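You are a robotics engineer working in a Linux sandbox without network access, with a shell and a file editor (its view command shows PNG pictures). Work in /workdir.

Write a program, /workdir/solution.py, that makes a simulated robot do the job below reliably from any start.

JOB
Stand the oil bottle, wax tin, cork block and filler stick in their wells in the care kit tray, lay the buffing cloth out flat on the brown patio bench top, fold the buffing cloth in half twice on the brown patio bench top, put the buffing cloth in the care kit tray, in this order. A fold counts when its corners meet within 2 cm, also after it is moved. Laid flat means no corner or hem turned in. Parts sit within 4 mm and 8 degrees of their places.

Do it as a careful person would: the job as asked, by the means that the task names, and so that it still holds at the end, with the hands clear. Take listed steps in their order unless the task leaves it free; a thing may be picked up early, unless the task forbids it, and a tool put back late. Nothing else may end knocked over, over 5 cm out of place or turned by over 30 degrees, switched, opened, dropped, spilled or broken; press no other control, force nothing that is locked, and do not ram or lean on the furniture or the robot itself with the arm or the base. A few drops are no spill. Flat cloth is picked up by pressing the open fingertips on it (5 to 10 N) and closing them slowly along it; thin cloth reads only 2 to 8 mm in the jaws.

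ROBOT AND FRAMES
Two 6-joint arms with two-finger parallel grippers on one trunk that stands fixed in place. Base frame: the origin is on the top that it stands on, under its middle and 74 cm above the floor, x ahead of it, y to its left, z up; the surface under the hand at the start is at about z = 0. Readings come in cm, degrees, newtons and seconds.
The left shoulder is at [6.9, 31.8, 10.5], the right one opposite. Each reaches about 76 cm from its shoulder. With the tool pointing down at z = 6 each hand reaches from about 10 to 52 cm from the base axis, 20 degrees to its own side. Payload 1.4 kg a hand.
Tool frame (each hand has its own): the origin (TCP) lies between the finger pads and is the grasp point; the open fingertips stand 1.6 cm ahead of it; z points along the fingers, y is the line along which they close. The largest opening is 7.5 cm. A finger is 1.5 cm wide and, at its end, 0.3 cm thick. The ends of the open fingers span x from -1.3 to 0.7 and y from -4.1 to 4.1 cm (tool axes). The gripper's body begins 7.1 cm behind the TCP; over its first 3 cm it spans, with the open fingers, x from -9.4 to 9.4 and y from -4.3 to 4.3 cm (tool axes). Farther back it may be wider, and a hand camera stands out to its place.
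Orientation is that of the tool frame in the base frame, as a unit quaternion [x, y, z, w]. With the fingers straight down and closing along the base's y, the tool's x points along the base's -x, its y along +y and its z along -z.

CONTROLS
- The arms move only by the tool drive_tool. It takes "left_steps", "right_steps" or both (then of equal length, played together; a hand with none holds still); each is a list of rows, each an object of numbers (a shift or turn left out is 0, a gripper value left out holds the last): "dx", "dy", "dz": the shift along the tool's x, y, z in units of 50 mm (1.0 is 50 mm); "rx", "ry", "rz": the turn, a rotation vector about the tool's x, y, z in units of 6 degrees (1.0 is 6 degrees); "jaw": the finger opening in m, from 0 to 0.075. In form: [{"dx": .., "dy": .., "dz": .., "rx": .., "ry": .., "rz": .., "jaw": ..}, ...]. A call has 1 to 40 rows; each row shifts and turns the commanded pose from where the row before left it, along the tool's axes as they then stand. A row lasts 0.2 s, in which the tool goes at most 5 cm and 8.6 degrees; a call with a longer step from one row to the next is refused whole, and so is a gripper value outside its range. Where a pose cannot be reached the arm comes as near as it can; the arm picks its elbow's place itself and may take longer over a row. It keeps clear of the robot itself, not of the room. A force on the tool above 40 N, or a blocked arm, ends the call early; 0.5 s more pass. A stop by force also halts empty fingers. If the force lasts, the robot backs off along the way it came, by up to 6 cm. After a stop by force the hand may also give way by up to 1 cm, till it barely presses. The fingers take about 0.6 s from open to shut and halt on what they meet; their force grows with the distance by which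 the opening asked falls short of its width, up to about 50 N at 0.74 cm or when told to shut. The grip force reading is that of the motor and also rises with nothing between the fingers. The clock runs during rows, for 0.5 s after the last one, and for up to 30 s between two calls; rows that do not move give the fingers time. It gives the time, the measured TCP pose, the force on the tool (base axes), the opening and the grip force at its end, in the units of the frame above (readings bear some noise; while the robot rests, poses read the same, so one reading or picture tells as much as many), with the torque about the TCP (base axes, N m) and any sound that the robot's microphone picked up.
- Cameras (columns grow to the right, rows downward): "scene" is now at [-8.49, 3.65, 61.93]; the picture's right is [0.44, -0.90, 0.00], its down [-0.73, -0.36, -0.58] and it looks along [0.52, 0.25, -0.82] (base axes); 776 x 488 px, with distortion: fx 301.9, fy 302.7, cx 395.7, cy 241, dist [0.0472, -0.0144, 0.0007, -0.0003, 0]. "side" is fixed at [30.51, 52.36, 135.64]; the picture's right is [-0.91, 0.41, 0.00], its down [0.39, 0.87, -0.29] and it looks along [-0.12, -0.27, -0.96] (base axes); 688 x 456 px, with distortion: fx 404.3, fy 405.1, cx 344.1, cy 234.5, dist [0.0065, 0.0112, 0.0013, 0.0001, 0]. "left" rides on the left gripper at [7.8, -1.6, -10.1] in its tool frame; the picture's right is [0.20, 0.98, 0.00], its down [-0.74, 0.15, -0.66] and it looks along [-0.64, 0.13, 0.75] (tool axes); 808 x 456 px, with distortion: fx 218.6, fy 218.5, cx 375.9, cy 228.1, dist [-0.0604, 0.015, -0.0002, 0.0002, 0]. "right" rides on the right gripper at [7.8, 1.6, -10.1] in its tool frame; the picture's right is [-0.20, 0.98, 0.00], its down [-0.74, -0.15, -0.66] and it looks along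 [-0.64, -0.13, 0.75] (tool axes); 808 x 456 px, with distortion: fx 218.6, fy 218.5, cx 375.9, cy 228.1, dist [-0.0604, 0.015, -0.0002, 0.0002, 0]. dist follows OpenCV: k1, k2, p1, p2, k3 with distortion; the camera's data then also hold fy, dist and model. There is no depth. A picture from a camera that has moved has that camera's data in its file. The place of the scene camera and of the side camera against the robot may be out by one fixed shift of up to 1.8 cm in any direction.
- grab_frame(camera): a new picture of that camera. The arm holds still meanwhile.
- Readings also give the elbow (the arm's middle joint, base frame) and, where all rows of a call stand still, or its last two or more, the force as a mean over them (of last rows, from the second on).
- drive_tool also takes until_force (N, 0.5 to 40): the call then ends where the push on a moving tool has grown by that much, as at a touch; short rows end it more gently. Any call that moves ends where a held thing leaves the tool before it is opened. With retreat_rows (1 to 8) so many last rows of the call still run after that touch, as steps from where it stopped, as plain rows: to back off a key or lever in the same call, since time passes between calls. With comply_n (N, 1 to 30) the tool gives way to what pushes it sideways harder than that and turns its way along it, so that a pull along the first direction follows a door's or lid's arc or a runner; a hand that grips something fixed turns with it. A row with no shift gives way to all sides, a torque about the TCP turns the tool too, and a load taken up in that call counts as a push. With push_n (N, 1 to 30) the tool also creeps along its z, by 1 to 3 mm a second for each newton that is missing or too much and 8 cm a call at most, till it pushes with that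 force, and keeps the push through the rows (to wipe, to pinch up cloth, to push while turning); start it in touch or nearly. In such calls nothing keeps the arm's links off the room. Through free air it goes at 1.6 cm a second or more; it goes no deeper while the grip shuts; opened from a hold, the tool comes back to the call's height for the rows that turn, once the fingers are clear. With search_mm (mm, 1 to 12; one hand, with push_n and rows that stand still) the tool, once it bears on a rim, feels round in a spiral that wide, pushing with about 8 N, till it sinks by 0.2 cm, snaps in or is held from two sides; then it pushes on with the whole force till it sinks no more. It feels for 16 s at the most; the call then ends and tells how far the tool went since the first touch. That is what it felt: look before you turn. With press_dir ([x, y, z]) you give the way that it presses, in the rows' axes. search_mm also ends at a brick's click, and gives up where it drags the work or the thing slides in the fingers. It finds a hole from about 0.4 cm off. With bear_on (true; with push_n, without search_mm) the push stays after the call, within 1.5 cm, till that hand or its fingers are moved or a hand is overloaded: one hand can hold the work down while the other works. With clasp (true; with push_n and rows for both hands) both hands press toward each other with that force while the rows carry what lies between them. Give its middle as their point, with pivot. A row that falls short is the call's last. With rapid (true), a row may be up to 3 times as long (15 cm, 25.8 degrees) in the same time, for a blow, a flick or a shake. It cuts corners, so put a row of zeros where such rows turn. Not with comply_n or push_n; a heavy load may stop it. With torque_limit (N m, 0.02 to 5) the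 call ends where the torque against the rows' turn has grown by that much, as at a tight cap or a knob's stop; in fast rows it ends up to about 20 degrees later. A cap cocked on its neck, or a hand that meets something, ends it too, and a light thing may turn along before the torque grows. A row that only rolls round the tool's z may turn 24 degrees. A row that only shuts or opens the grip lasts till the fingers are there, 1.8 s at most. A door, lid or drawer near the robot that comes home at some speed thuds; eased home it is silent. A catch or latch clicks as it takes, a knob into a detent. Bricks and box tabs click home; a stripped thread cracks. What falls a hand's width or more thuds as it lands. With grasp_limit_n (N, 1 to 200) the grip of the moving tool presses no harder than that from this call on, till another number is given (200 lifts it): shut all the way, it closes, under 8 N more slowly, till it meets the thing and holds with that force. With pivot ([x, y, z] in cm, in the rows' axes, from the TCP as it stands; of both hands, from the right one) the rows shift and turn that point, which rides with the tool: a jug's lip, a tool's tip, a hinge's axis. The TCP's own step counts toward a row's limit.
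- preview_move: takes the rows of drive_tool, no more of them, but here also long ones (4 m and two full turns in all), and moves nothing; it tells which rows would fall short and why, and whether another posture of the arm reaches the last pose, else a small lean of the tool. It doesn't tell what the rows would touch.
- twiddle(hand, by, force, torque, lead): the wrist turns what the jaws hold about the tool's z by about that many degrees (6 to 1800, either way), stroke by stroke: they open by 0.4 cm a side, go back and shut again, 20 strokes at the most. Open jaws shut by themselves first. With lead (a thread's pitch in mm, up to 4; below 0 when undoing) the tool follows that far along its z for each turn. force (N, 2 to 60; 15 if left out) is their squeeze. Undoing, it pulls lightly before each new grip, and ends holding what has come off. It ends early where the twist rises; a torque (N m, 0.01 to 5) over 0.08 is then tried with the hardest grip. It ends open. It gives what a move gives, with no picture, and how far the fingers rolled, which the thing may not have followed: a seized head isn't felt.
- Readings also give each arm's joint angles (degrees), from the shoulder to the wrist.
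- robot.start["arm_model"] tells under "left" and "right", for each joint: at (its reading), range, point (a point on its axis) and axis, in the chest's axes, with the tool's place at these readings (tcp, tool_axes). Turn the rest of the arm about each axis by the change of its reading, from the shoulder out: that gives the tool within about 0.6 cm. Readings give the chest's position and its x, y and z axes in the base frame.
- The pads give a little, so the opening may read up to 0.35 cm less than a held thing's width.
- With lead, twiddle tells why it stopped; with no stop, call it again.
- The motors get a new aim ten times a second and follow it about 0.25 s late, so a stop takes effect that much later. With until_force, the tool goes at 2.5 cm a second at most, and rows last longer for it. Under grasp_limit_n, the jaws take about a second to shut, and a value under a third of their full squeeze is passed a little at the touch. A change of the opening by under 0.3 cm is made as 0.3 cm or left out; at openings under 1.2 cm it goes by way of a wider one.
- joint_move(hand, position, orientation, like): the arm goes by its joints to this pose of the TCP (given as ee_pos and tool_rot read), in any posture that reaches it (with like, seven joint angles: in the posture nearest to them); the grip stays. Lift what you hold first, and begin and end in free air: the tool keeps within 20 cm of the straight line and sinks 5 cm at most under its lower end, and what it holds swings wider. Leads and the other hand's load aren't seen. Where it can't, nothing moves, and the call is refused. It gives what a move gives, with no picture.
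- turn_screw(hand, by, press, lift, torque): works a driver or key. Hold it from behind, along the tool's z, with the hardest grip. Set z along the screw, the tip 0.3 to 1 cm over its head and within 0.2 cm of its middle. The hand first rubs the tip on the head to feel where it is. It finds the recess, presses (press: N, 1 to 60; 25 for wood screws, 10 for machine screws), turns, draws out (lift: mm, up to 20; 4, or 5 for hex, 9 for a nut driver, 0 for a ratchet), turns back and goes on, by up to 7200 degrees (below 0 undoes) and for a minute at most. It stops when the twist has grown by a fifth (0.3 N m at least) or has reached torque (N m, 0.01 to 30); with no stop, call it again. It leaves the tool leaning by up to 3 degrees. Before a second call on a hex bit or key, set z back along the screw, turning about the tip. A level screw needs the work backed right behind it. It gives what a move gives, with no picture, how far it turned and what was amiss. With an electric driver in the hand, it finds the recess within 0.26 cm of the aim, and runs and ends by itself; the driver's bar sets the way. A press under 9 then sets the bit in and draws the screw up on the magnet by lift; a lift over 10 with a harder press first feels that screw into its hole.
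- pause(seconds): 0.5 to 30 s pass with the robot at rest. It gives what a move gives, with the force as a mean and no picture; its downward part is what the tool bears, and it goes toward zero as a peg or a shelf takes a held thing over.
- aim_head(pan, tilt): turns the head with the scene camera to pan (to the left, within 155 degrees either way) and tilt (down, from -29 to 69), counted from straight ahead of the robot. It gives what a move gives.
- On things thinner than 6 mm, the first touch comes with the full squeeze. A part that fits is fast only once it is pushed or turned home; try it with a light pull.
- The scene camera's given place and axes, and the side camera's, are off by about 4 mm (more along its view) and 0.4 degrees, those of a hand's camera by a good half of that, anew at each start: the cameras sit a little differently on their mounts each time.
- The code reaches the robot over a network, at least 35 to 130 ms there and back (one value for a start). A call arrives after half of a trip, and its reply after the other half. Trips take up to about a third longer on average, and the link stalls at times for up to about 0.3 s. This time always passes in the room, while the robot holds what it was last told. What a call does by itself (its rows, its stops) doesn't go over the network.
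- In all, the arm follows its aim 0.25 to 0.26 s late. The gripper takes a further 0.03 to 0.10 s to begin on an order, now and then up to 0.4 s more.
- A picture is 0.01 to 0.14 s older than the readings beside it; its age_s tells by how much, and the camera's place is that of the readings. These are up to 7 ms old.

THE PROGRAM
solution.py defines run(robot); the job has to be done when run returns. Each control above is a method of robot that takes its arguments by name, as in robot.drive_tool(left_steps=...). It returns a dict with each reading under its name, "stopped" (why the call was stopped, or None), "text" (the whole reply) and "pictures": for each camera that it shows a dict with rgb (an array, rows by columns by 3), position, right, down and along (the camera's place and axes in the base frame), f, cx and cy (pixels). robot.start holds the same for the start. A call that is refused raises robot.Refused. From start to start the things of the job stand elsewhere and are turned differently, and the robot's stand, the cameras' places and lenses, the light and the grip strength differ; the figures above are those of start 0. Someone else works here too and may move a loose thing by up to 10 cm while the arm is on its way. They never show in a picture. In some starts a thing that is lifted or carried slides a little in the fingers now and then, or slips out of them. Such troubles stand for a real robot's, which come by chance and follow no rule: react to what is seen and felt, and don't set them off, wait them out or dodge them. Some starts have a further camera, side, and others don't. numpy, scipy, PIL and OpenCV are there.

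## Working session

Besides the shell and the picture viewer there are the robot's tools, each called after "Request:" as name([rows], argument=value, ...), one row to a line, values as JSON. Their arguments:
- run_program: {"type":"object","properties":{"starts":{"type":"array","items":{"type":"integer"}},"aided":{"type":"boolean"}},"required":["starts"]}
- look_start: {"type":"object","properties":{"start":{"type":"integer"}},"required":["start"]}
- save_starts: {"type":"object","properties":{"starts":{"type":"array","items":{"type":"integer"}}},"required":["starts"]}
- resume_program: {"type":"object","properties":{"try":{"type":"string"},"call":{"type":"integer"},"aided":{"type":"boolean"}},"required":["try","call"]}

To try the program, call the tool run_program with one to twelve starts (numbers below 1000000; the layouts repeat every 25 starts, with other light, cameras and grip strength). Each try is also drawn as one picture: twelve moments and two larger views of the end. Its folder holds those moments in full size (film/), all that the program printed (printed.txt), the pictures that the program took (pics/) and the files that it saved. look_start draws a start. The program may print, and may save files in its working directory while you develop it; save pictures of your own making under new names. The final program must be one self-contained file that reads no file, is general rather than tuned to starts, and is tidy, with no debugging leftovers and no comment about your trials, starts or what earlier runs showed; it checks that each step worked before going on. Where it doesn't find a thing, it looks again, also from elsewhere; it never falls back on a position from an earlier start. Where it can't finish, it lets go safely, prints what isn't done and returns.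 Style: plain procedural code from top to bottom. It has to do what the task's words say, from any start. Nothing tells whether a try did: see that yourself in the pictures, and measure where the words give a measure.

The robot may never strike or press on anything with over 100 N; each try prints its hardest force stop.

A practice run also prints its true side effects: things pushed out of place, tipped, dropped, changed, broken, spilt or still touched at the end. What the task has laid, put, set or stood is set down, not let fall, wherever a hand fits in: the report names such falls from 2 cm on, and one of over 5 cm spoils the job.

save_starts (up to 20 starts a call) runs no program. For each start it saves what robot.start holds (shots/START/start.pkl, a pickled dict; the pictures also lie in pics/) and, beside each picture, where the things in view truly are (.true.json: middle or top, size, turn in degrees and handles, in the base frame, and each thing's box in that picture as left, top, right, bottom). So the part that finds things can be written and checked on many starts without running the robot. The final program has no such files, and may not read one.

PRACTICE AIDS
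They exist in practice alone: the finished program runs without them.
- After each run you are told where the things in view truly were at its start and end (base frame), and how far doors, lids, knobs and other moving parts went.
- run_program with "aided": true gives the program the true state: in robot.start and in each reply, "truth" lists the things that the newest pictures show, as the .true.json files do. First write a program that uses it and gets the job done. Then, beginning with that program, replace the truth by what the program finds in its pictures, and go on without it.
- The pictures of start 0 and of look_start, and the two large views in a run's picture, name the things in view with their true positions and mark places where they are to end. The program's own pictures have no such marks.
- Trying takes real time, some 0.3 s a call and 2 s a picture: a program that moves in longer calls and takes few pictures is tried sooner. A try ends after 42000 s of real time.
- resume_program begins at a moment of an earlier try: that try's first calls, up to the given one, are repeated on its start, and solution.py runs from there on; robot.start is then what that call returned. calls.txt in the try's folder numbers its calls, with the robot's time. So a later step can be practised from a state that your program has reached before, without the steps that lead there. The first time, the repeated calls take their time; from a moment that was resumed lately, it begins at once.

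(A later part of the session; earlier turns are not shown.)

```bash
cd /workdir/dev/src; cat 40_motion.py 50_looking.py
```

```text
# --------------------------------------------------------------------------- moving


class Trouble(Exception):
    """A step didn't go as planned; its text says how."""


def read_pose(reading, hand):
    return np.array(reading[hand + "_ee_pos"], float), Rotation.from_quat(reading[hand + "_tool_rot"]).as_matrix()


def note(job, reading):
    """Keep the readings of a reply."""
    job.reading = reading
    for hand, side in zip(HANDS, (-1, 1)):
        j = reading[hand + "_joint angles"]
        job.q[hand] = np.array([side * j[0], j[1], j[3] - 90, j[4] - 90, -side * (j[5] - 90), -side * j[6]])


def tool(job, hand):
    return true_pose(job, hand, job.q[hand])


def width(job, hand):
    return job.reading[hand + "_width"]


def reachable(job, hand, pose):
    return joints_for(job, hand, pose) is not None


def row_between(a, b):
    shift, turn = a[1].T @ (b[0] - a[0]) / 5, rotvec(a[1].T @ b[1]) / 6
    return dict(zip(("dx", "dy", "dz", "rx", "ry", "rz"), np.r_[shift, turn].tolist()))


def steps_between(a, b, step, turn):
    return max(norm(b[0] - a[0]) / step, norm(rotvec(a[1].T @ b[1])) / turn)


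def drive(job, rows, **options):
    """Play rows; a call that is stopped or falls short leaves the arms commanded to where they are."""
    note(job, job.robot.drive_tool(**{hand + "_steps": steps for hand, steps in rows.items()}, **options))
    problem = job.reading["stopped"] or next((line for line in job.reading["text"].splitlines() if "out of reach" in line), None)
    if problem:
        job.command.update({hand: read_pose(job.reading, hand) for hand in (HANDS if job.reading["stopped"] else rows)})
        raise Trouble(problem)


def send(job, commands, jaws=None, **options):
    """Play equally long lists of commanded poses, splitting the steps that are too long for a row.

    jaws gives a hand's opening, or a list of openings for its steps.
    """
    rows = {hand: [] for hand in commands}
    openings = {hand: np.atleast_1d(opening) for hand, opening in (jaws or {}).items()}
    for k, poses in enumerate(zip(*commands.values())):
        pieces = 1 + int(max(steps_between(job.command[hand], pose, 4.8, 8.3) for hand, pose in zip(commands, poses)))
        for hand, pose in zip(commands, poses):
            between = [blend(job.command[hand], pose, piece / pieces) for piece in range(pieces + 1)]
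            rows[hand] += [row_between(a, b) for a, b in zip(between, between[1:])]
            job.command[hand] = pose
            if k < len(openings.get(hand, ())):
                rows[hand][-pieces]["jaw"] = min(float(openings[hand][k]), 7.5) / 100
    for first in range(0, len(next(iter(rows.values()))), 40):
        drive(job, {hand: rows[hand][first:first + 40] for hand in rows}, **options)


def give(hand, q, force):
    """How far the soft joints give way when the fingertips bear down with a force."""
    tips = [tip_of(forward(hand, q + 0.1 * step))[2] for step in np.r_[np.zeros((1, 6)), np.eye(6)]]
    return np.degrees(force * np.degrees((np.array(tips[1:]) - tips[0]) / 0.1) / 100 / STIFFNESS)


def keeps_apart(job, paths):
    """Whether the arms stay clear of each other along these paths, or at least come no nearer than they are."""
    least = min(1.2, arm_gap(job, job.q) - 0.3)
    return all(arm_gap(job, {**job.q, **dict(zip(paths, step))}) > least for step in zip(*paths.values()))


def follow(job, paths, jaws=None, forces=None, **options):
    """Take the joints through equally long paths, each command leading by the joint's friction.

    forces tells for each hand and step how hard the fingertips are to bear down.
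    """
    if not keeps_apart(job, paths):
        raise Trouble("the arms would meet")
    commands = {}
    for hand, path in paths.items():
        previous, commanded = job.q[hand], inverse(hand, job.command[hand])
        lead = 0 if commanded is None else np.clip(commanded - previous, -FRICTION_LAG, FRICTION_LAG)
        commands[hand] = []
        for k, q in enumerate(path):
            aim = q - give(hand, q, forces[hand][k]) if forces else q
            moves = np.abs(aim - previous) > 0.04
            lead, previous = np.where(moves, np.sign(aim - previous) * FRICTION_LAG, lead), np.where(moves, aim, previous)
            commands[hand].append(forward(hand, aim + lead))
    send(job, commands, jaws, **options)


def learn_drift(job, hand, q, share=0.25):
    """After a free move to these joint angles, correct what the arm is believed to be commanded to."""
    wanted, reached = forward(hand, q), forward(hand, job.q[hand])
    miss = np.r_[reached[0] - wanted[0], rotvec(reached[1] @ wanted[1].T)]
    job.command[hand] = nudge(job.command[hand], miss * max(share, 0.8 * (norm(miss[:3]) > 0.6)))
    return norm(miss[:3])


def eased(length):
    """Shares of a way of so many full steps, with shorter steps at both ends."""
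    speeds = np.r_[0.35, 0.7, np.ones(max(0, math.ceil(length - 1.8))), 0.6, 0.3] if length > 1 else np.ones(2)
    return np.cumsum(speeds) / speeds.sum()


def must_reach(job, hand, pose):
    q = joints_for(job, hand, pose, -8)
    if q is None:
        raise Trouble(f"the {hand} hand can't reach {pose[0].round(1)}")
    return np.clip(q, JOINT_LOW, JOINT_HIGH)


def glide(job, routes, step=2.5, jaws=None):
    """Move the hands in straight lines through their routes' poses, in step with each other."""
    routes = {hand: [tool(job, hand), *route] for hand, route in routes.items()}
    legs = np.max([[steps_between(a, b, step, 6) + 1e-6 for a, b in zip(route, route[1:])] for route in routes.values()], axis=0)
    marks = np.interp(eased(legs.sum()) * legs.sum(), np.r_[0, np.cumsum(legs)], np.arange(len(legs) + 1))
    places = [(min(int(mark), len(legs) - 1), mark) for mark in marks]
    follow(job, {hand: [must_reach(job, hand, blend(route[leg], route[leg + 1], mark - leg)) for leg, mark in places]
                 for hand, route in routes.items()}, jaws)


def joint_paths(job, routes, step=3.5):
    """Paths that turn each joint evenly from one pose of a route to the next, in step with each other."""
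    stops = {hand: np.array([job.q[hand], *(must_reach(job, hand, pose) for pose in route)]) for hand, route in routes.items()}
    legs = 1e-6
    for hand, qs in stops.items():
        poses = [[forward(hand, q) for q in np.linspace(a, b, 5)] for a, b in zip(qs, qs[1:])]
        legs = np.maximum(legs, [4 * max(steps_between(a, b, step, 7) for a, b in zip(leg, leg[1:])) for leg in poses])
    marks = eased(legs.sum()) * legs.sum()
    return {hand: np.array([np.interp(marks, np.r_[0, np.cumsum(legs)], joint) for joint in qs.T]).T
            for hand, qs in stops.items()}


def raised(job, hand, pose, height):
    """The pose lifted straight up till the fingertips are at least at that height."""
    tip = tip_of(pose)
    return pose if tip[2] >= height else nearest_pose(job, hand, at_height(tip, height), pose[1], joints_for(job, hand, pose))


def spare_room(job, hand, path, opening):
    """By how much a path clears everything beyond the berth that is wanted; that is less near its two ends."""
    poses = [true_pose(job, hand, q) for q in (job.q[hand], *path)]
    tips, room = np.array([tip_of(pose) for pose in poses]), clearance(job, hand, poses, opening)
    spare = []
    for values, wanted in ((room, 2.5), (tips[:, 2], 6.0)):
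        allowed = [values[end] - 0.3 + 0.4 * np.linalg.norm(tips[:, :2] - tips[end, :2], axis=1) for end in (0, -1)]
        spare.append((values - np.minimum(wanted, np.min(allowed, axis=0))).min())
    return min(spare)


def travel(job, goals, jaws=None):
    """Take the hands to their goals through free air, going as high as it takes to clear everything."""
    options = []
    for height in (0, 8, 10.5, 13, 16, 20, 25, 30):
        paths = joint_paths(job, {hand: [raised(job, hand, pose, height * share) for pose, share in (
            (tool(job, hand), 0.5), (tool(job, hand), 1), (goal, 1), (goal, 0.5), (goal, 0))] for hand, goal in goals.items()})
        options.append((min(spare_room(job, hand, path, max(width(job, hand), (jaws or {}).get(hand, 0)))
                            for hand, path in paths.items()), paths))
        if options[-1][0] >= 0:
            break
    spare, paths = max(options, key=lambda option: option[0])
    if spare < -1.2:
        raise Trouble("there is no free way for the hand")
    if len(goals) == 2 and not keeps_apart(job, paths):
        for hand in HANDS if keeps_apart(job, {"left": paths["left"]}) else HANDS[::-1]:
            travel(job, {hand: goals[hand]}, jaws and {hand: jaws[hand]})
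        return
    follow(job, paths, jaws)
    if max(learn_drift(job, hand, path[-1]) for hand, path in paths.items()) > 3.5:
        raise Trouble("a hand didn't get to its place")


def carry(job, routes, axes=None, step=2.5):
    """Move the fingertips in straight lines through points, the tools keeping as near as they can to these axes."""
    poses = {hand: [] for hand in routes}
    for hand, route in routes.items():
        start, q = tool(job, hand), job.q[hand]
        points = np.array([tip_of(start), *route], float)
        for along in np.arange(1, 3 * len(route) + 1) / 3:
            tip = np.array([np.interp(along, np.arange(len(points)), values) for values in points.T])
            wanted = blend(start, (start[0], axes[hand]), min(1.0, along / min(2, len(route))))[1] if axes else start[1]
            poses[hand].append(nearest_pose(job, hand, tip, wanted, q))
            q = must_reach(job, hand, poses[hand][-1])
    follow(job, joint_paths(job, poses, step))


def come_to(job, goals, step=1.5):
    """Go straight to poses nearby, let the arms settle and learn how far they fall short."""
    glide(job, {hand: [pose] for hand, pose in goals.items()}, step)
    note(job, job.robot.pause(seconds=0.5))
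    for hand, pose in goals.items():
        learn_drift(job, hand, must_reach(job, hand, pose), 0.5)


def set_jaws(job, openings, **options):
    """Open or shut the fingers of still hands through these lists of openings."""
    drive(job, {hand: [{"jaw": min(opening, 7.5) / 100} for opening in steps] for hand, steps in openings.items()}, **options)


def bearing(hand, point):
    return heading(point[:2] - ARM_BASE[hand][:2])


def within_reach(job, hand, pose, margin=4.0):
    """The pose, with the tool tipped outward by as little as it takes for the arm to get there."""
    axis = -rot_z(bearing(hand, pose[0]))[:, 1]
    for tip in np.arange(0, 100, 1.5):
        tipped = pose[0], rot(axis * tip) @ pose[1]
        if joints_for(job, hand, tipped, margin) is not None:
            return tipped
    raise Trouble(f"the {hand} hand can't reach {pose[0].round(1)}")


def nearest_pose(job, hand, tip, axes, q=None):
    """The pose with the fingertips at a point whose axes come as near to these as the arm allows."""
    if joints_for(job, hand, tip_pose(tip, axes), 7) is not None:
        return tip_pose(tip, axes)
    low, high = joint_low(tip[2] + 1.6) + 7, JOINT_HIGH - 7
    q = np.array([bearing(hand, tip), 20, -10, -60, 0, 0]) if q is None else np.clip(q, low + 0.1, high - 0.1)

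    def misfit(q):
        pose = true_pose(job, hand, q)
        out = (pose[0] - pose[1] @ TOOL_OFFSET - ARM_BASE[hand])[:2] @ direction(q[0])
        return np.r_[(tip_of(pose) - tip) * 60, rotvec(pose[1] @ axes.T), 30 * max(0, 5 - out)]

    pose = true_pose(job, hand, least_squares(misfit, q, bounds=(low, high), max_nfev=40, ftol=1e-4).x)
    if norm(tip_of(pose) - tip) > 0.5:
        raise Trouble(f"the {hand} hand can't reach {np.round(tip, 1)}")
    return pose


def easy_pose(job, hand, point, roll=0.0, pitch=0.0):
    """The tool at a point, tipped outward by that pitch or as much more as it takes to get there."""
    point = np.asarray(point, float)
    return within_reach(job, hand, (point, rot_z(bearing(hand, point)) @ rot_y(-pitch) @ rot_z(roll) @ DOWN))


def rest_pose(job, hand, angle=None):
    """Raised and turned outward, clear of the work and of the scene camera's view of it."""
    angle = (55 if hand == "left" else -70) if angle is None else angle
    return easy_pose(job, hand, at_height(ARM_BASE[hand][:2] + 30 * direction(angle), 24), pitch=30)


def park(job, hands=HANDS):
    away = {hand: rest_pose(job, hand) for hand in hands if norm(rest_pose(job, hand)[0] - tool(job, hand)[0]) > 3}
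    if away:
        travel(job, away)
# --------------------------------------------------------------------------- looking and calibrating


def look(job, camera):
    """A new picture, with its camera's pose corrected by the calibration."""
    view = make_view(job.robot.grab_frame(camera=camera)["pictures"][camera])
    if camera in HANDS:
        q = inverse(camera, compose(view.given, invert(job.mount[camera])))
        view.q = job.q[camera] = job.q[camera] if q is None else q
        view.pose = camera_pose(job, camera, view.q)
        hide_hand(view, job.mount[camera], width(job, camera))
    else:
        view.pose = view.given[0] + job.scene_error[:3], view.given[1] @ rot(job.scene_error[3:])
    return view


def look_towards(job, point):
    """A picture of the scene camera with the head turned to a point."""
    offset = at_height(point, 0) - job.head
    aim = np.array([heading(offset), min(65.0, math.degrees(math.atan2(-offset[2], norm(offset[:2]))))])
    if norm(aim - job.reading["head pan, tilt"]) > 4:
        note(job, job.robot.aim_head(pan=float(aim[0]), tilt=float(aim[1])))
    return look(job, "scene")


def calibrate_scene(job, view):
    """Correct the scene camera's pose by a view of it that has been fitted to the tray."""
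    job.scene_error = np.r_[view.pose[0] - view.given[0], rotvec(view.given[1].T @ view.pose[1])]


def calibrate_arm(job, hand, match=None):
    """Fit the arm's errors to all its camera's sightings of the tray, this match being the newest."""
    if match:
        keep = slice(None, None, 1 + len(match.points) // 70)
        lens = SimpleNamespace(focal=match.view.focal, centre=match.view.centre, dist=match.view.dist)
        job.sightings[hand].append((lens, match.view.q, place_points(job.tray, match.points[keep]),
                                    match.pixels[keep], match.across[keep]))
    home = np.array([0.0, 26.0, -16.0, -10.0, 0.0, 0.0])

    def misfit(errors):
        drift = true_pose(job, hand, home, errors)[0] - forward(hand, home)[0]
        return np.concatenate([errors / ERROR_SPREAD, drift / job.drift_spread] + [
            ((project(lens, points, camera_pose(job, hand, q, errors)) - pixels) * across).sum(1) / 1.2
            for lens, q, points, pixels, across in job.sightings[hand]])

    job.errors[hand] = least_squares(misfit, job.errors[hand], loss="soft_l1", f_scale=2, max_nfev=12).x
    return true_pose(job, hand, home)[0] - forward(hand, home)[0]


def sight_tray(job, hand):
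    """Take a picture with a hand's camera and, if it shows the tray well, learn from it."""
    view = look(job, hand)
    expected = view.pose
    if not job.sightings[hand]:
        aim_at_rack(view, job.tray, 45, range(-9, 10, 3))
    match = fit_to_tray(view, job.tray)
    if match and len(match.points) > 150:
        calibrate_arm(job, hand, match)
    else:
        view.pose, match = expected, None
    return view, match


def calibrate(job):
    """Find the tray, and learn from views of it how far the arms' and cameras' readings are out."""
    for point in ((38, 8), (35, -25), (30, 40), (38, 8)):
        view = look_towards(job, point)
        job.tray = spot_tray(view)
        if job.tray:
            break
    else:
        raise Trouble("the tray isn't in sight")
    for hand in HANDS:
        for offset, pitch, side, roll in CALIBRATION_VIEWS[hand]:
            point = job.tray[0] + offset
            pose = point, rot_z(bearing(hand, point)) @ rot_y(-pitch) @ rot_x(side) @ rot_z(roll) @ DOWN
            if reachable(job, hand, pose):
                travel(job, {hand: pose})
                note(job, job.robot.pause(seconds=0.5))
                sight_tray(job, hand)
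        park(job, [hand])
        if len(job.sightings[hand]) < 3:
            raise Trouble(f"the {hand} hand's camera doesn't find the tray")
        if hand == "left":
            shift = at_height(calibrate_arm(job, hand), 0)
            job.tray, job.drift_spread = (job.tray[0] - shift, job.tray[1]), 0.25
            job.sightings[hand] = [(lens, q, points - shift, *rest) for lens, q, points, *rest in job.sightings[hand]]
            job.errors[hand][6:9] -= shift
            view.pose = view.pose[0] - shift, view.pose[1]
            fit_to_tray(view, job.tray, (0.4, 0.5), (4, 3, 2))
            calibrate_scene(job, view)


def begin(robot):
    """The job's state, as the start gives it."""
    start = robot.start
    job = SimpleNamespace(
        robot=robot, q={}, command={hand: read_pose(start, hand) for hand in HANDS}, tray=None, places={}, failed_spots=[],
        head=np.array(start["pictures"]["scene"]["position"], float), scene_error=np.zeros(6), drift_spread=3.0,
        errors={hand: np.zeros(15) for hand in HANDS}, sightings={hand: [] for hand in HANDS},
        load=dict.fromkeys(HANDS, np.zeros((0, 3))),
        mount={hand: compose(invert(read_pose(start, hand)), given_pose(start["pictures"][hand])) for hand in HANDS})
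    note(job, start)
    return job


def rise_clear(job):
    """Take both hands straight up, then to their rests."""
    routes = {}
    for hand in HANDS:
        position, axes = tool(job, hand)
        routes[hand] = [within_reach(job, hand, (position + rise * UP, axes)) for rise in (2, 5, 8, 12)]
    glide(job, routes)
    follow(job, joint_paths(job, {hand: [rest_pose(job, hand)] for hand in HANDS}))
```

```bash
cd /workdir/dev/src; cat 70_cloth.py 72_pinch.py 74_flatten.py 76_fold.py
```

```text
# --------------------------------------------------------------------------- seeing the cloth


def yellowness(view):
    """Near 1 on the cloth, near 0 on wood and on white."""
    r, g, b = cv2.split(smooth(view, 0.7))
    return np.clip(((g - b) / (g + b + 12) - 0.2) / 0.24, 0, 1) * np.clip((g / (r + 3) - 0.56) / 0.08, 0, 1)


def cloth_shape(job, view, z=0.2, cell=0.2):
    """The largest yellow patch, the tin aside, mapped on the level z, or None. Its outline runs anticlockwise."""
    tin = PARTS[1]
    hide_part(view, tin, seat_pose(job, tin))
    ground = grid_points((-25, 75), (-75, 100), cell, z)
    mask = sample(yellowness(view) * ~view.hidden, project(view, ground)) > 0.5
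    mask = cv2.morphologyEx(mask.astype(np.uint8), cv2.MORPH_OPEN, np.ones((3, 3)))
    mask = cv2.morphologyEx(mask, cv2.MORPH_CLOSE, np.ones((5, 5)))
    contour = max(cv2.findContours(mask, cv2.RETR_EXTERNAL, cv2.CHAIN_APPROX_NONE)[0], key=cv2.contourArea, default=None)
    if contour is None or cv2.contourArea(contour) * cell ** 2 < 40:
        return None
    mask = cv2.drawContours(np.zeros_like(mask), [contour], 0, 1, -1)
    points = ground[mask > 0][:, :2]
    return SimpleNamespace(outline=ground[contour[:, 0, 1], contour[:, 0, 0], :2], points=points, middle=points.mean(0),
                           cover=len(points) * (cell / CLOTH_SIDE) ** 2, cell=cell, origin=ground[0, 0, :2], level=z,
                           depth=cv2.distanceTransform(mask, cv2.DIST_L2, 5) * cell)


def depth_in(shape, points):
    """How far points lie inside the shape's outline."""
    return sample(shape.depth, ((points - shape.origin) / shape.cell)[..., ::-1])


def see_cloth(job):
    """Get the arms out of the way and look for the cloth: on the bench first, then to the sides."""
    park(job)
    shape = cloth_shape(job, look_towards(job, (36, -18)))
    if shape and shape.middle[1] < 25:
        return shape
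    travel(job, {"left": rest_pose(job, "left", 0)})
    for place in ((10, 60), (30, 40), (30, -45)):
        shape = cloth_shape(job, look_towards(job, place))
        if shape:
            return shape
    raise Trouble("the cloth isn't in sight")


def hem_pixels(view, yellow, points, normals, reach):
    """Which of these points of an outline have the cloth's edge within reach along their normals, and the edge's pixels."""
    pixels = project(view, points[:, None] + np.linspace(-reach, reach, 41)[:, None] * normals[:, None])
    inside = sample(yellow, pixels) > 0.5
    found = visible(view, pixels).all(1) & inside[:, :2].all(1) & ~inside[:, -2:].any(1)
    return found, project(view, points + ((inside.mean(1) - 0.5) * 2 * reach)[:, None] * normals)[found]


def aiming_error(job, hand, shape):
    """How far the fingertips truly are from where they are reckoned, by the cloth's outline in the hand's picture."""
    view, tip = look(job, hand), tip_of(tool(job, hand))
    reckoned, yellow, change = view.pose, yellowness(view), np.zeros(6)
    along = np.roll(shape.outline, -4, 0) - np.roll(shape.outline, 4, 0)
    normals = np.c_[along[:, 1], -along[:, 0], np.zeros(len(along))] / (np.linalg.norm(along, axis=1)[:, None] + 1e-9)
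    points = np.c_[shape.outline, np.full(len(along), shape.level)]
    near = np.flatnonzero(np.linalg.norm(points - tip, axis=1) < 27)[::4]
    for reach in (2.4, 1.4, 1.0):
        found, pixels = hem_pixels(view, yellow, points[near], normals[near], reach)
        if found.sum() < 8:
            return np.zeros(3)
        seen, facing = points[near[found]], normals[near[found]]

        def misfit(change):
            view.pose = nudge(reckoned, change)
            off = ((on_plane(view, pixels, shape.level) - seen) * facing).sum(1)
            return np.r_[off / (0.15 + np.linalg.norm(seen - tip, axis=1) / 70), change / (0.5, 0.5, 0.2, 0.3, 0.3, 0.5)]

        change = least_squares(misfit, change, loss="soft_l1", max_nfev=15).x
        view.pose = nudge(reckoned, change)
    error = compose(view.pose, compose(invert(reckoned), (tip, np.eye(3))))[0] - tip
    job.trace("aim", hand, error, change[3:], found.sum(), round(np.median(np.abs(misfit(change))), 1))
    return at_height(error, 0)


def sharp_corners(outline, most=125):
    """Indices of the points where an outline turns a corner of at most so many degrees."""
    ahead, behind = np.roll(outline, -18, 0) - outline, np.roll(outline, 18, 0) - outline
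    angles = np.degrees(np.arctan2(ahead[:, 0] * behind[:, 1] - ahead[:, 1] * behind[:, 0], (ahead * behind).sum(1))) % 360
    angles += np.arange(len(angles)) * 1e-6
    least = np.min([np.roll(angles, shift) for shift in range(-15, 16)], axis=0)
    return np.flatnonzero((angles == least) & (angles < most))


def stretches(outline, corners, first, way):
    """Stretches of an outline from one of its corners, one way round: where each ends, how far it bows, and if at a corner."""
    order = (first + way * np.arange(len(outline) // 2)) % len(outline)
    points = outline[order] - outline[first]
    lengths = np.linalg.norm(points, axis=1) + 1e-9
    bows = np.tril(np.abs(points[:, None, 0] * points[:, 1] - points[:, None, 1] * points[:, 0]) / lengths[:, None]).max(1)
    ends = {*np.flatnonzero(np.isin(order, corners)), *(np.argmax(lengths > length) for length in (21, 24.5, 28, 31.5))}
    return [(outline[order[end]], bows[end], order[end] in corners) for end in ends if 19 < lengths[end] < CLOTH_SIDE + 3]


def four_sides(shape):
    """The quadrilateral that fits a shape: its corners, anticlockwise from the far left, the sides that follow them,
    and how much cloth is missing at each corner."""
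    centre, size, angle = cv2.minAreaRect(shape.outline.astype(np.float32))
    corners = cv2.boxPoints((centre, size, angle)).astype(float)
    turn = wrap(angle, 90)
    corners = corners[np.argsort([(heading(corner - centre) - turn) % 360 for corner in corners])]
    for band in (4.0, 2.0, 1.2):
        lines = []
        for a, b in zip(corners, np.roll(corners, -1, 0)):
            along, out = (shape.outline - a) @ unit(b - a) / norm(b - a), (shape.outline - a) @ direction(heading(b - a) - 90)
            points = shape.outline[(np.abs(along - 0.5) < 0.42) & (np.abs(out) < band)]
            dx, dy, x, y = cv2.fitLine(np.r_[points, [a, b]].astype(np.float32), cv2.DIST_L1, 0, 0.01, 0.01).ravel()
            lines.append((-dy, dx, dy * x - dx * y))
        crossings = np.cross(np.roll(lines, 1, 0), lines)
        corners = crossings[:, :2] / crossings[:, 2:]
    gaps = np.linalg.norm(shape.points - corners[:, None], axis=-1).min(1)
    return SimpleNamespace(corners=corners, sides=np.linalg.norm(np.roll(corners, -1, 0) - corners, axis=1), gaps=gaps)
# --------------------------------------------------------------------------- pinching the cloth


def pinch_pose(job, hand, point, yaw, room=1.2):
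    """The most upright clear pose with level fingertips on a point and the tool turned to a heading, or None."""
    level = float(ground_level(job, at_height(point, 0)))
    for pitch in sorted(range(-36, 41, 4), key=lambda pitch: abs(pitch - 1)):
        poses = [tip_pose(at_height(point, level + z), attitude(yaw, pitch)) for z in (0, 4)]
        if all(joints_for(job, hand, pose, 6) is not None for pose in poses) and clearance(job, hand, poses, 5).min() > room:
            return poses[0]
    return None


def pinch_near(job, hand, shape, target, yaw, margin, skews):
    """The cost and pose of the best pinch near a point of the outline, with both fingertips well on the cloth.

    skews gives the cost of each turn of the tool away from the heading yaw.
    """
    points = shape.points[np.linalg.norm(shape.points - target, axis=1) < 8]
    options = []
    for skew, cost in skews.items():
        across = direction(yaw + skew + 90) * PINCH_OPENING / 2
        fits = np.min([depth_in(shape, points + side * across) for side in (-1, 0, 1)], axis=0) > margin
        if fits.any():
            point = points[np.argmin(np.linalg.norm(points - target, axis=1) + 100 * ~fits)]
            pose = pinch_pose(job, hand, point, yaw + skew)
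            if pose:
                failures = sum(norm(point - spot) < 2.5 for spot in job.failed_spots)
                options.append((cost + norm(point - target) + 5 * (1 + pose[1][2, 2]) + 4 * failures, pose))
    return min(options, key=lambda option: option[0], default=(math.inf, None))


def yaw_of(pose):
    return wrap(heading(pose[1][:, 1]) - 90)


def press(job, spots, forces, heights=(1.2, 0.7, 0.3, 0.1), shares=(0.2, 0.5, 0.8, 1)):
    """Bring the fingertips down at these poses and bear down with growing shares of these forces."""
    follow(job, {hand: [must_reach(job, hand, above(pose, z)) for z in (*heights, *[0.1] * len(shares))] for hand, pose in spots.items()},
           forces={hand: np.r_[np.zeros(len(heights)), shares] * forces[hand] for hand in spots})


def shut_along(job, spots, forces, opening, pressed=True):
    """Close the pressed fingertips slowly to an opening; should a call be stopped, press again and go on."""
    for _ in range(8):
        try:
            if not pressed:
                press(job, spots, forces, (), (0.6, 1))
            steps = 1 + int(max(width(job, hand) - opening for hand in spots) / 0.45)
            return set_jaws(job, {hand: np.linspace(width(job, hand), opening, steps + 1)[1:] if opening else [0] * 3
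                                  for hand in spots}, grasp_limit_n=200)
        except Trouble:
            pressed = False


def pinch(job, spots, forces):
    """Press the open fingertips on the cloth at these poses and close them along it, easing off for the last squeeze."""
    press(job, spots, forces)
    shut_along(job, spots, forces, 1.3)
    shut_along(job, spots, dict.fromkeys(spots, job.ease), 0, False)


def holds_cloth(job, hand):
    return 0.185 < width(job, hand) < 3


def let_go(job, hands, opening=PINCH_OPENING, rise=6.0):
    """Open the fingers and lift them off the cloth."""
    set_jaws(job, {hand: [opening] for hand in hands})
    carry(job, {hand: [tip_of(tool(job, hand)) + rise * UP] for hand in hands}, step=2)


def stroke(job, spots, shifts, jaws=None):
    """Press the fingertips lightly on the cloth at these poses and slide them along the bench."""
    paths = {}
    for hand, pose in spots.items():
        poses = [pose] + [nearest_pose(job, hand, tip_of(pose) + at_height(share * shifts[hand], 0.1), pose[1], job.q[hand])
                          for share in np.linspace(0.2, 1, 5)]
        last = np.argmin(np.r_[clearance(job, hand, poses[1:], PINCH_OPENING + 0.5), 0] > 0.9)
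        paths[hand] = [must_reach(job, hand, poses[min(k, last)]) for k in range(1, 6)]
    follow(job, paths, jaws, dict.fromkeys(paths, [3.0] * 5))
    carry(job, {hand: [tip_of(tool(job, hand)) + 6 * UP] for hand in spots}, step=2)


def take(job, shape, spots, aim=True):
    """Pinch the cloth at these poses; a hand that comes up empty tries again a little further in."""
    job.failed_spots += [tip_of(pose)[:2] for pose in spots.values()]
    travel(job, {hand: above(pose, 4) for hand, pose in spots.items()}, dict.fromkeys(spots, PINCH_OPENING))
    if aim:
        note(job, job.robot.pause(seconds=0.5))
        spots = {hand: (pose[0] - aiming_error(job, hand, shape), pose[1]) for hand, pose in spots.items()}
    for attempt in range(1, 4):
        come_to(job, {hand: above(pose, 1.6) for hand, pose in spots.items()})
        pinch(job, spots, dict.fromkeys(spots, 7.0))
        spots = {hand: (pose[0] + at_height(0.6 * unit(shape.middle - tip_of(pose)[:2]), 0), pose[1])
                 for hand, pose in spots.items() if not holds_cloth(job, hand)}
        if not spots:
            return
        let_go(job, spots, PINCH_OPENING + 0.4 * attempt, 3.5)
    raise Trouble("the fingers don't get hold of the cloth")


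def landing_pose(job, hand, point, yaw):
    """A clear pose with level fingertips on a point, turned from this heading by as little as the arm needs."""
    for turn in sorted(range(-112, 113, 8), key=abs):
        pose = pinch_pose(job, hand, point, yaw + turn, 1.5)
        if pose:
            return pose
    raise Trouble(f"the {hand} hand can't get down at {np.round(point, 1)}")


def lay_start(landing, way, height, swing=0.0):
    """Where the fingertips wait before they lay the cloth along a way that ends at the landing pose."""
    return tip_of(landing) + at_height(swing * unit(way) - way, height + swing / 4)


def draw_down(job, landings, way, height, swing=0.0):
    """Draw the hanging cloth down along the bench; a swing back first makes its lower edge land further behind."""
    shares, levels = np.array([(0, 0.11, 0.4, 0.69, 0.89, 0.99, 1), (1, 0.91, 0.74, 0.54, 0.3, 0.1, 0)])
    curve = np.c_[np.outer(shares - 1, way), np.maximum(levels * height, 1.5)]
    lengths = np.r_[0, np.cumsum(np.linalg.norm(np.diff(curve, axis=0), axis=1))]
    marks = np.r_[np.arange(0 if swing else 2, lengths[-1] - 4, 3.9), lengths[-1] - np.array([3.5, 1.6, 0.5, 0])]
    offsets = [at_height(share * swing * unit(way) - way, height + swing / 4) for share in (0.62, 0.24) if swing]
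    offsets += list(np.array([np.interp(marks, lengths, values) for values in curve.T]).T)
    paths = {}
    for hand, landing in landings.items():
        start, paths[hand] = tool(job, hand), [job.q[hand]]
        for offset, share in zip(offsets, np.clip((np.arange(len(offsets)) - 1) / (len(offsets) - 4), 0, 1)):
            pose = nearest_pose(job, hand, tip_of(landing) + offset, blend(start, landing, share)[1], paths[hand][-1])
            paths[hand].append(must_reach(job, hand, pose))
    follow(job, {hand: path[1:] for hand, path in paths.items()})


def put_cloth_down(job):
    """After a mishap, lower what the hands may still hold, beside the tray or where they are, and get them clear."""
    for _ in range(4):
        tips = {hand: tip_of(tool(job, hand)) for hand in HANDS}
        high = {hand: tip for hand, tip in tips.items() if width(job, hand) < 3 and tip[2] > 6}
        try:
            if high:
                middle = np.mean(list(high.values()), axis=0)
                shift = at_height((36, -20) if len(high) == 2 or "right" in high else (30, left_lane(job) - 8), middle[2]) - middle
                shift *= middle[1] < 40
                carry(job, {hand: [tip + shift, at_height(tip + shift, 4)] for hand, tip in high.items()},
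                      {hand: attitude(bearing(hand, tip + shift), 20) for hand, tip in high.items()})
            low = [hand for hand in HANDS if width(job, hand) < 3 or tip_of(tool(job, hand))[2] < 3]
            return let_go(job, low) if low else None
        except Trouble:
            pass
    set_jaws(job, {hand: [PINCH_OPENING] for hand in HANDS})
# --------------------------------------------------------------------------- laying the cloth out


def left_lane(job):
    """The y along which the left hand works beside the tray."""
    return min(place_points(job.tray, box_corners((-16.5, 16.5), (-12.8, 12.8), (0,)))[:, 1].min() - 6, -3.0)


def hem_place(job, hand, outward, apart):
    """Where a hand ends up that lays the cloth outward, as far as the left arm reaches, or inward."""
    lane = left_lane(job)
    far = ARM_BASE["left"][0] + math.sqrt(56.5 ** 2 - min(45.0, ARM_BASE["left"][1] - lane) ** 2)
    return np.array([far if outward else 21.5, lane - apart * (hand == "right")])


def round_base(hand, radius, angle, z):
    return at_height(ARM_BASE[hand][:2] + radius * direction(angle), z)


def draw_out(job, shape):
    """Lift the cloth by an outlying tip and draw it out along the bench; gives the way that its tail points."""
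    options = []
    for tip, hand in itertools.product(shape.outline[sharp_corners(shape.outline, 150)], HANDS):
        yaw = bearing(hand, tip) + wrap(heading(tip - shape.middle) - bearing(hand, tip), 180)
        cost, pose = pinch_near(job, hand, shape, tip, yaw, 1.6, {skew: abs(skew) / 30 for skew in range(-75, 76, 25)})
        options.append((cost - norm(tip - shape.middle) + 4 * (hand == "left"), hand, pose))
    _, hand, pose = min(options, key=lambda option: option[0], default=(0, None, None))
    if not pose:
        raise Trouble("the cloth is out of reach")
    take(job, shape, {hand: pose}, aim=False)
    head = np.array((20, -22) if hand == "left" else (24, -36))
    way, landing = head - (53, left_lane(job) - 1), landing_pose(job, hand, head, bearing(hand, head))
    start, finish = bearing(hand, pose[0]), lay_start(landing, way, 47)
    carry(job, {hand: [at_height(tip_of(pose), 20), round_base(hand, 29, start, 55)]}, {hand: attitude(start, 20)}, 3.5)
    arc = [easy_pose(job, hand, round_base(hand, 28, angle, 56), pitch=60) for angle in np.linspace(start, bearing(hand, finish), 4)[1:]]
    follow(job, joint_paths(job, {hand: arc}))
    carry(job, {hand: [finish]}, {hand: landing[1]})
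    note(job, job.robot.pause(seconds=2))
    draw_down(job, {hand: landing}, way, 47)
    let_go(job, [hand])
    return -unit(way)


def skew_costs(job, hand, outward):
    """The drawback of each turn of the jaws against the hem: askew they hold badly, and one that the arm
    can't keep till the end twists the corner."""
    skews = np.arange(-105 if hand == "left" else -45, 106, 15)
    kept = np.array([skew for skew in skews if pinch_pose(job, hand, hem_place(job, hand, outward, 31), skew, 1.5)] + [360])
    return {skew: 1.2 * abs(math.sin(math.radians(2 * skew))) + abs(skew) / 150 + np.abs(kept - skew).min() / 14 for skew in skews}


def plan_lay(job, shape, ends, skews):
    """How the left and the right hand take the cloth at two points of its outline and which way they lay it, or None."""
    yaw = wrap(heading(ends[0] - ends[1]) - 90)
    outward = (shape.middle - ends[0]) @ direction(yaw) < 0
    if abs(yaw) > 120:
        return None
    costs, poses = zip(*(pinch_near(job, hand, shape, end, yaw, 1.2, skews[hand, outward]) for hand, end in zip(HANDS, ends)))
    if not all(poses) or any(arm_gap(job, {hand: must_reach(job, hand, raised(job, hand, pose, height))
                                           for hand, pose in zip(HANDS, poses)}) < 2.5 for height in (0, 13)):
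        return None
    return SimpleNamespace(cost=sum(costs) + (not outward), spots=dict(zip(HANDS, poses)), yaw=yaw, outward=outward, ends=ends)


def choose_hold(job, shape, trail):
    """The plan to lift the cloth by a corner that has trailed, and as much of a hem beside it as lies open; or None."""
    edge, holds, best = shape.outline, [], (-math.inf, None)
    corners = sharp_corners(edge, 135)
    skews = {key: skew_costs(job, *key) for key in itertools.product(HANDS, (True, False))}
    for first, way in itertools.product(corners, (1, -1)):
        lag = (edge[corners] @ trail).max() - edge[first] @ trail
        for end, bow, at_corner in stretches(edge, corners, first, way):
            length = norm(end - edge[first])
            merit = min(length, CLOTH_SIDE) - 1.2 * max(0, lag - 2) - 2.5 * max(0, bow - 0.9 - 0.04 * length) + 5 * (at_corner and length > 31)
            holds += [(merit + 4 * (length < 31), (edge[first], end)), (merit, (end, edge[first]))]
    for merit, ends in sorted(holds, key=lambda hold: -hold[0]):
        plan = plan_lay(job, shape, ends, skews) if merit - 6 > max(best[0], -5) else None
        if plan and merit - plan.cost > best[0]:
            best = merit - plan.cost, plan
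    job.trace("hold", round(best[0], 1))
    return best[1]


def hands_apart(job):
    return norm(tip_of(tool(job, "left")) - tip_of(tool(job, "right")))


def stretch(job):
    """Draw the right hand away till the taut cloth holds it back; gives the distance between the hands."""
    tip, apart = tip_of(tool(job, "right")), hands_apart(job)
    for extra in np.arange(1.5, 1.25 * CLOTH_SIDE - apart, 1.5):
        carry(job, {"right": [tip - (0, extra, 0)]})
        if apart + extra - hands_apart(job) > 1.3:
            break
    return hands_apart(job)


def lay_out(job, shape, plan):
    """Lift the cloth with both hands, stretch it and draw it down on the bench; gives the way that its tail points."""
    def landings(apart):
        return {hand: landing_pose(job, hand, hem_place(job, hand, plan.outward, apart), yaw_of(plan.spots[hand]) - plan.yaw) for hand in HANDS}

    take(job, shape, plan.spots)
    way = np.array([(24 if plan.outward else 61) - hem_place(job, "left", plan.outward, 0)[0], 0]) * -1
    height, swing = (33, 11) if plan.outward else (35.5, 0)
    spots, routes = landings(max(hands_apart(job) - 1, 17)), {}
    carry(job, {hand: [at_height(tip_of(tool(job, hand)), 13)] for hand in HANDS})
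    for hand in HANDS:
        first, last = tip_of(tool(job, hand)), lay_start(spots[hand], way, height, swing)
        routes[hand] = [at_height((first + last) / 2, 27), last]
    carry(job, routes, {hand: spots[hand][1] for hand in HANDS})
    spots = landings(stretch(job) - 0.3)
    job.trace("apart", round(hands_apart(job), 1), [(round(wrap(yaw_of(plan.spots[h]) - plan.yaw)), round(yaw_of(spots[h]))) for h in HANDS])
    draw_down(job, spots, way, height, swing)
    press(job, spots, dict.fromkeys(HANDS, 3.0), (0.8, 0.3))
    # The inner fingers stay put while the outer ones spread the corners.
    spread = {hand: spots[hand][1][:2, 1] * np.clip(spots[hand][1][:2, 1] @ (2 * np.sign(way[0]), side), -2.4, 2.4)
              for hand, side in zip(HANDS, (1.2, -2.4))}
    stroke(job, spots, spread, dict.fromkeys(HANDS, np.linspace(1.3, PINCH_OPENING + 0.5, 5)))
    return -unit(way)


def flatten_step(job, shape, trail):
    plan = choose_hold(job, shape, trail) if shape.middle[1] < 25 else None
    if plan:
        job.trace("lay", np.array(plan.ends).round().tolist(), round(plan.yaw), plan.outward)
    trail = lay_out(job, shape, plan) if plan else draw_out(job, shape)
    job.failed_spots = []
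    return trail
# --------------------------------------------------------------------------- folding and stowing the cloth


def reach_spot(job, hand, point, yaw):
    pose = pinch_pose(job, hand, point, yaw)
    if not pose:
        raise Trouble("the cloth is out of reach")
    return pose


def drape(job, ends, way, axes):
    """Lift what the hands hold till it hangs free, draw it along a way that ends over these points, and let go."""
    routes = {}
    for hand, end in ends.items():
        first = tip_of(tool(job, hand))
        routes[hand] = [at_height(first, 6), at_height(first, 19), at_height(end - way, 19)]
    carry(job, routes, axes, 2)
    note(job, job.robot.pause(seconds=1))
    job.hook("hang")
    carry(job, {hand: [at_height(end - share * way, z) for share, z in ((0.92, 16.3), (0.58, 14), (0.29, 10.5), (0, 5.5))]
                for hand, end in ends.items()})
    job.hook("laid")
    let_go(job, list(ends))


def fold_once(job, shape):
    """Lift the flat cloth by the middles of its side hems, so that its halves hang together, and lay it down."""
    far_left, near_left, near_right, far_right = four_sides(shape).corners
    ends = (far_left + near_left) / 2, (far_right + near_right) / 2
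    across = unit(ends[0] - ends[1])
    spots = {hand: reach_spot(job, hand, end - side * 1.6 * across, heading(across) - 90 - side * 90)
             for hand, end, side in zip(HANDS, ends, (1, -1))}
    take(job, shape, spots)
    ends = {hand: np.array([28, left_lane(job) - aside]) for hand, aside in zip(HANDS, (0, hands_apart(job) + 0.8))}
    drape(job, ends, np.array([-24.0, 0]), {hand: rot_y(-20) @ attitude(yaw) for hand, yaw in zip(HANDS, (-90, 90))})


def fold_again(job, shape):
    """Raise a ridge through both layers of the halved cloth, lift the cloth by it and lay it down sideways."""
    far_left, near_left, near_right, far_right = four_sides(shape).corners
    fold, edge = (near_left + near_right) / 2, (far_left + far_right) / 2
    yaw = heading(near_left + far_left - near_right - far_right) - 90
    for point in (fold + 1.7 * direction(yaw), fold + 0.45 * (edge - fold)):
        spot = reach_spot(job, "right", point, yaw)
        travel(job, {"right": above(spot, 4)}, {"right": 6})
        pinch(job, {"right": spot})
        if norm(point - fold) < 3:
            carry(job, {"right": [at_height(point, 4), at_height(point, 1)]}, step=1.5)
            let_go(job, ["right"], 6, 5)
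    drape(job, {"right": landing_pose(job, "right", np.array([33, -34]), 0)}, np.array([0, -20.0]), 15.5)


def stow(job, shape):
    """Lift the folded cloth by the middle of its last fold and lay it in the tray's bay."""
    far_left, near_left, near_right, far_right = four_sides(shape).corners
    yaw = heading(far_right - near_right)
    spot = reach_spot(job, "right", (near_right + far_right) / 2 + 1.7 * direction(yaw + 90), yaw + 90)
    travel(job, {"right": above(spot, 4)}, {"right": 5})
    pinch(job, {"right": spot})
    end = place_points(job.tray, at_height(BAY_CENTRE + (0, -7), 0))[:2]
    drape(job, {"right": landing_pose(job, "right", end, 90)}, np.array([0, -16.0]), 17.5)
```

```bash
cd /workdir; cat dev/lg.sh; cp dev/x_dr.py solution.py; cat > dev/queue.txt <<'E'
pl=-8,force=(10,12),ci=1.1
pl=-5,force=(10,9),ci=1.1,oi=1.7
pl=-4,force=(10,14),ci=1.3,op=5
E
bash dev/lg.sh 109 110
```

```text
#!/bin/bash
for r in "$@"; do for f in /workdir/runs/$r*/log.txt; do grep -v -e '  press' -e 'CLOTH f1' -e '  quad' -e KEEP -e '34.7 34.7' $f | sed 's/tips \[[^]]*\]/tip/' | cut -c1-200; done; done
VARIANT pl=-5,force=(10,12),ci=1.1
  pairs [ 0.8  1.3 34.7 34.8 35.  35.1]
  pinch left [ 32.9 -15.7] yaw -62 tilt 30 off [ 0.1 -0.1  0.2] w 0.41
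  apart 12.032118079412184 13.775698961241996
shut       [ 0.3 -0.6  0. ] [32.1  0.5 -0.1] [32.  -0.3  0.8] c0 [-15.9  -0.9   0.1] d [15.7 15.9 16.2 16.2] MAX 32.1 apart 12.1 w [0.38, 0.43] 
hang       [ 0.  -0.2  0.2] [0.5 0.6 0.2] [ 1.3 -0.8  1. ] c0 [  0.6  -1.9 -15.8] d [15.7 15.9 15.7 15.1] MAX 1.8 apart 13.1 w [0.35, 0.41] 
shallow    [-1.3 -0.5  0. ] [0.2 0.3 0. ] [-0.  -0.6  1.1] c0 [12.8 -1.9 -5.4] d [13.  14.1 14.2 13.8] MAX 1.7 apart 12.3 w [0.35, 0.41] 
VARIANT gap=.85,force=(10,12),ci=1.1
  pairs [ 0.8  1.3 34.7 34.8 35.  35.1]
  pinch left [ 32.9 -15.7] yaw -62 tilt 30 off [0.1 0.1 0.1] w 0.38
  apart 12.030181350366291 13.773760639356563
shut       [ 0.3 -0.7  0. ] [32.1  0.5 -0.1] [32.1 -0.4  0.7] c0 [-15.7  -0.3   0.2] d [15.5 15.7 16.4 16.4] MAX 32.1 apart 12.0 w [0.32, 0.96] 
STOPPED drive_tool stopped in row 4 (right hand): the held thing left the tool; the commanded pose is now the measured one
FAILED .yaw,7,0,.3)],2); S=np.array([V.x,V.y])
    ~~^^^^^^^^^^^^^^^^^^^^^^^^^^^^^^^^^^^^^^^^^^^^^^^^^^^
  File "solution.py", line 28, in go
    ps=[place(job,G,*s) for s in stops]; follow(job,joint_paths(job,{h:[p[h] for p in ps] for h in HANDS},step))
                                         ~~~~~~^^^^^^^^^^^^^^^^^^^^^^^^^^^^^^^^^^^^^^^^^^^^^^^^^^^^^^^^^^^^^^^^^
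  File "/workdir/dev/core.py", line 658, in follow
    send(job, commands, jaws, **options)
    ~~~~^^^^^^^^^^^^^^^^^^^^^^^^^^^^^^^^
  File "/workdir/dev/core.py", line 626, in send
    drive(job, {hand: rows[hand][first:first + 40] for hand in rows}, **options)
    ~~~~~^^^^^^^^^^^^^^^^^^^^^^^^^^^^^^^^^^^^^^^^^^^^^^^^^^^^^^^^^^^^^^^^^^^^^^^
  File "/workdir/dev/core.py", line 607, in drive
    raise Trouble(problem)
core.Trouble: stopped in row 4 (right hand): the held thing left the tool; the commanded pose is now the measured one
```

Request:
resume_program(try="089_start108", call=281, aided=true)

```text
start 108: the program ran to its end; ended at 651 s after 45 calls; force stops 0; side effects: ck cloth is still touched; picture: runs/111_start108/film.png
truly, at the start (base frame, cm): worktop oil bottle middle [42.6, 29.3, 5.2], turned 31.0 degrees; wax tin middle [42.1, -13.8, 1.9], turned 126.0 degrees; cork block middle [50.9, 5.6, 1.9], turned 99.0 degrees; filler stick middle [49.2, 17.9, 3.4], turned 178.0 degrees; buffing cloth middle [1.6, 58.6, 2.2], its own corners [[14.3, 62.4, 0.4], [2.4, 64.9, 0.1], [-9.1, 63.7, 0.1], [-3.6, 49.6, 0.1]], 21% lying open; brown patio bench top top [22.0, -20.0, 0.0], turned -90.0 degrees; care kit tray top [23.6, 12.0, 0.6], turned -90.0 degrees; care kit tray middle [27.5, 12.0, 1.8], turned 90.0 degrees
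truly, at the end (base frame, cm): worktop oil bottle middle [39.5, 3.4, 5.8], turned -77.0 degrees; wax tin middle [39.6, 9.8, 2.5], turned 128.0 degrees; cork block middle [39.6, 17.0, 2.5], turned -90.0 degrees; filler stick middle [39.7, 21.9, 4.0], turned -169.0 degrees; buffing cloth middle [33.2, -16.3, 2.0], its own corners [[37.2, -13.3, 0.1], [37.6, -26.8, 0.1], [40.6, -27.2, 0.4], [45.6, -17.7, 0.1]], 27% lying open; brown patio bench top top [22.0, -20.0, 0.0], turned -90.0 degrees; care kit tray top [23.5, 12.0, 0.6], turned -90.0 degrees; care kit tray middle [27.5, 12.0, 1.8], turned 90.0 degrees
```

Request:
resume_program(try="089_start108", call=281, aided=true)

```text
start 108: the program ran to its end; ended at 624 s after 27 calls; force stops 0; side effects: ck cloth is still touched; picture: runs/112_start108/film.png
truly, at the start (base frame, cm): worktop oil bottle middle [42.6, 29.3, 5.2], turned 31.0 degrees; wax tin middle [42.1, -13.8, 1.9], turned 126.0 degrees; cork block middle [50.9, 5.6, 1.9], turned 99.0 degrees; filler stick middle [49.2, 17.9, 3.4], turned 178.0 degrees; buffing cloth middle [1.6, 58.6, 2.2], its own corners [[14.3, 62.4, 0.4], [2.4, 64.9, 0.1], [-9.1, 63.7, 0.1], [-3.6, 49.6, 0.1]], 21% lying open; brown patio bench top top [22.0, -20.0, 0.0], turned -90.0 degrees; care kit tray top [23.6, 12.0, 0.6], turned -90.0 degrees; care kit tray middle [27.5, 12.0, 1.8], turned 90.0 degrees
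truly, at the end (base frame, cm): worktop oil bottle middle [39.5, 3.4, 5.8], turned -77.0 degrees; wax tin middle [39.6, 9.8, 2.5], turned 128.0 degrees; cork block middle [39.6, 17.0, 2.5], turned -90.0 degrees; filler stick middle [39.7, 21.9, 4.0], turned -169.0 degrees; buffing cloth middle [32.7, -18.9, 2.1], its own corners [[40.4, -27.1, 0.1], [39.0, -27.8, 0.1], [40.4, -27.8, 1.2], [40.7, -26.8, 0.1]], 22% lying open; brown patio bench top top [22.0, -20.0, 0.0], turned -90.0 degrees; care kit tray top [23.5, 12.0, 0.6], turned -90.0 degrees; care kit tray middle [27.5, 12.0, 1.8], turned 90.0 degrees
```

Request:
resume_program(try="089_start108", call=281, aided=true)

```text
start 108: the program ran to its end; ended at 677 s after 45 calls; force stops 0; side effects: ck cloth is still touched; picture: runs/113_start108/film.png
truly, at the start (base frame, cm): worktop oil bottle middle [42.6, 29.3, 5.2], turned 31.0 degrees; wax tin middle [42.1, -13.8, 1.9], turned 126.0 degrees; cork block middle [50.9, 5.6, 1.9], turned 99.0 degrees; filler stick middle [49.2, 17.9, 3.4], turned 178.0 degrees; buffing cloth middle [1.6, 58.6, 2.2], its own corners [[14.3, 62.4, 0.4], [2.4, 64.9, 0.1], [-9.1, 63.7, 0.1], [-3.6, 49.6, 0.1]], 21% lying open; brown patio bench top top [22.0, -20.0, 0.0], turned -90.0 degrees; care kit tray top [23.6, 12.0, 0.6], turned -90.0 degrees; care kit tray middle [27.5, 12.0, 1.8], turned 90.0 degrees
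truly, at the end (base frame, cm): worktop oil bottle middle [39.5, 3.4, 5.8], turned -77.0 degrees; wax tin middle [39.6, 9.8, 2.5], turned 128.0 degrees; cork block middle [39.6, 17.0, 2.5], turned -90.0 degrees; filler stick middle [39.7, 21.9, 4.0], turned -169.0 degrees; buffing cloth middle [31.9, -17.8, 2.1], its own corners [[40.7, -25.6, 0.1], [38.4, -26.6, 0.1], [38.1, -27.0, 1.3], [38.9, -25.6, 0.4]], 21% lying open; brown patio bench top top [22.0, -20.0, 0.0], turned -90.0 degrees; care kit tray top [23.5, 12.0, 0.6], turned -90.0 degrees; care kit tray middle [27.5, 12.0, 1.8], turned 90.0 degrees
```

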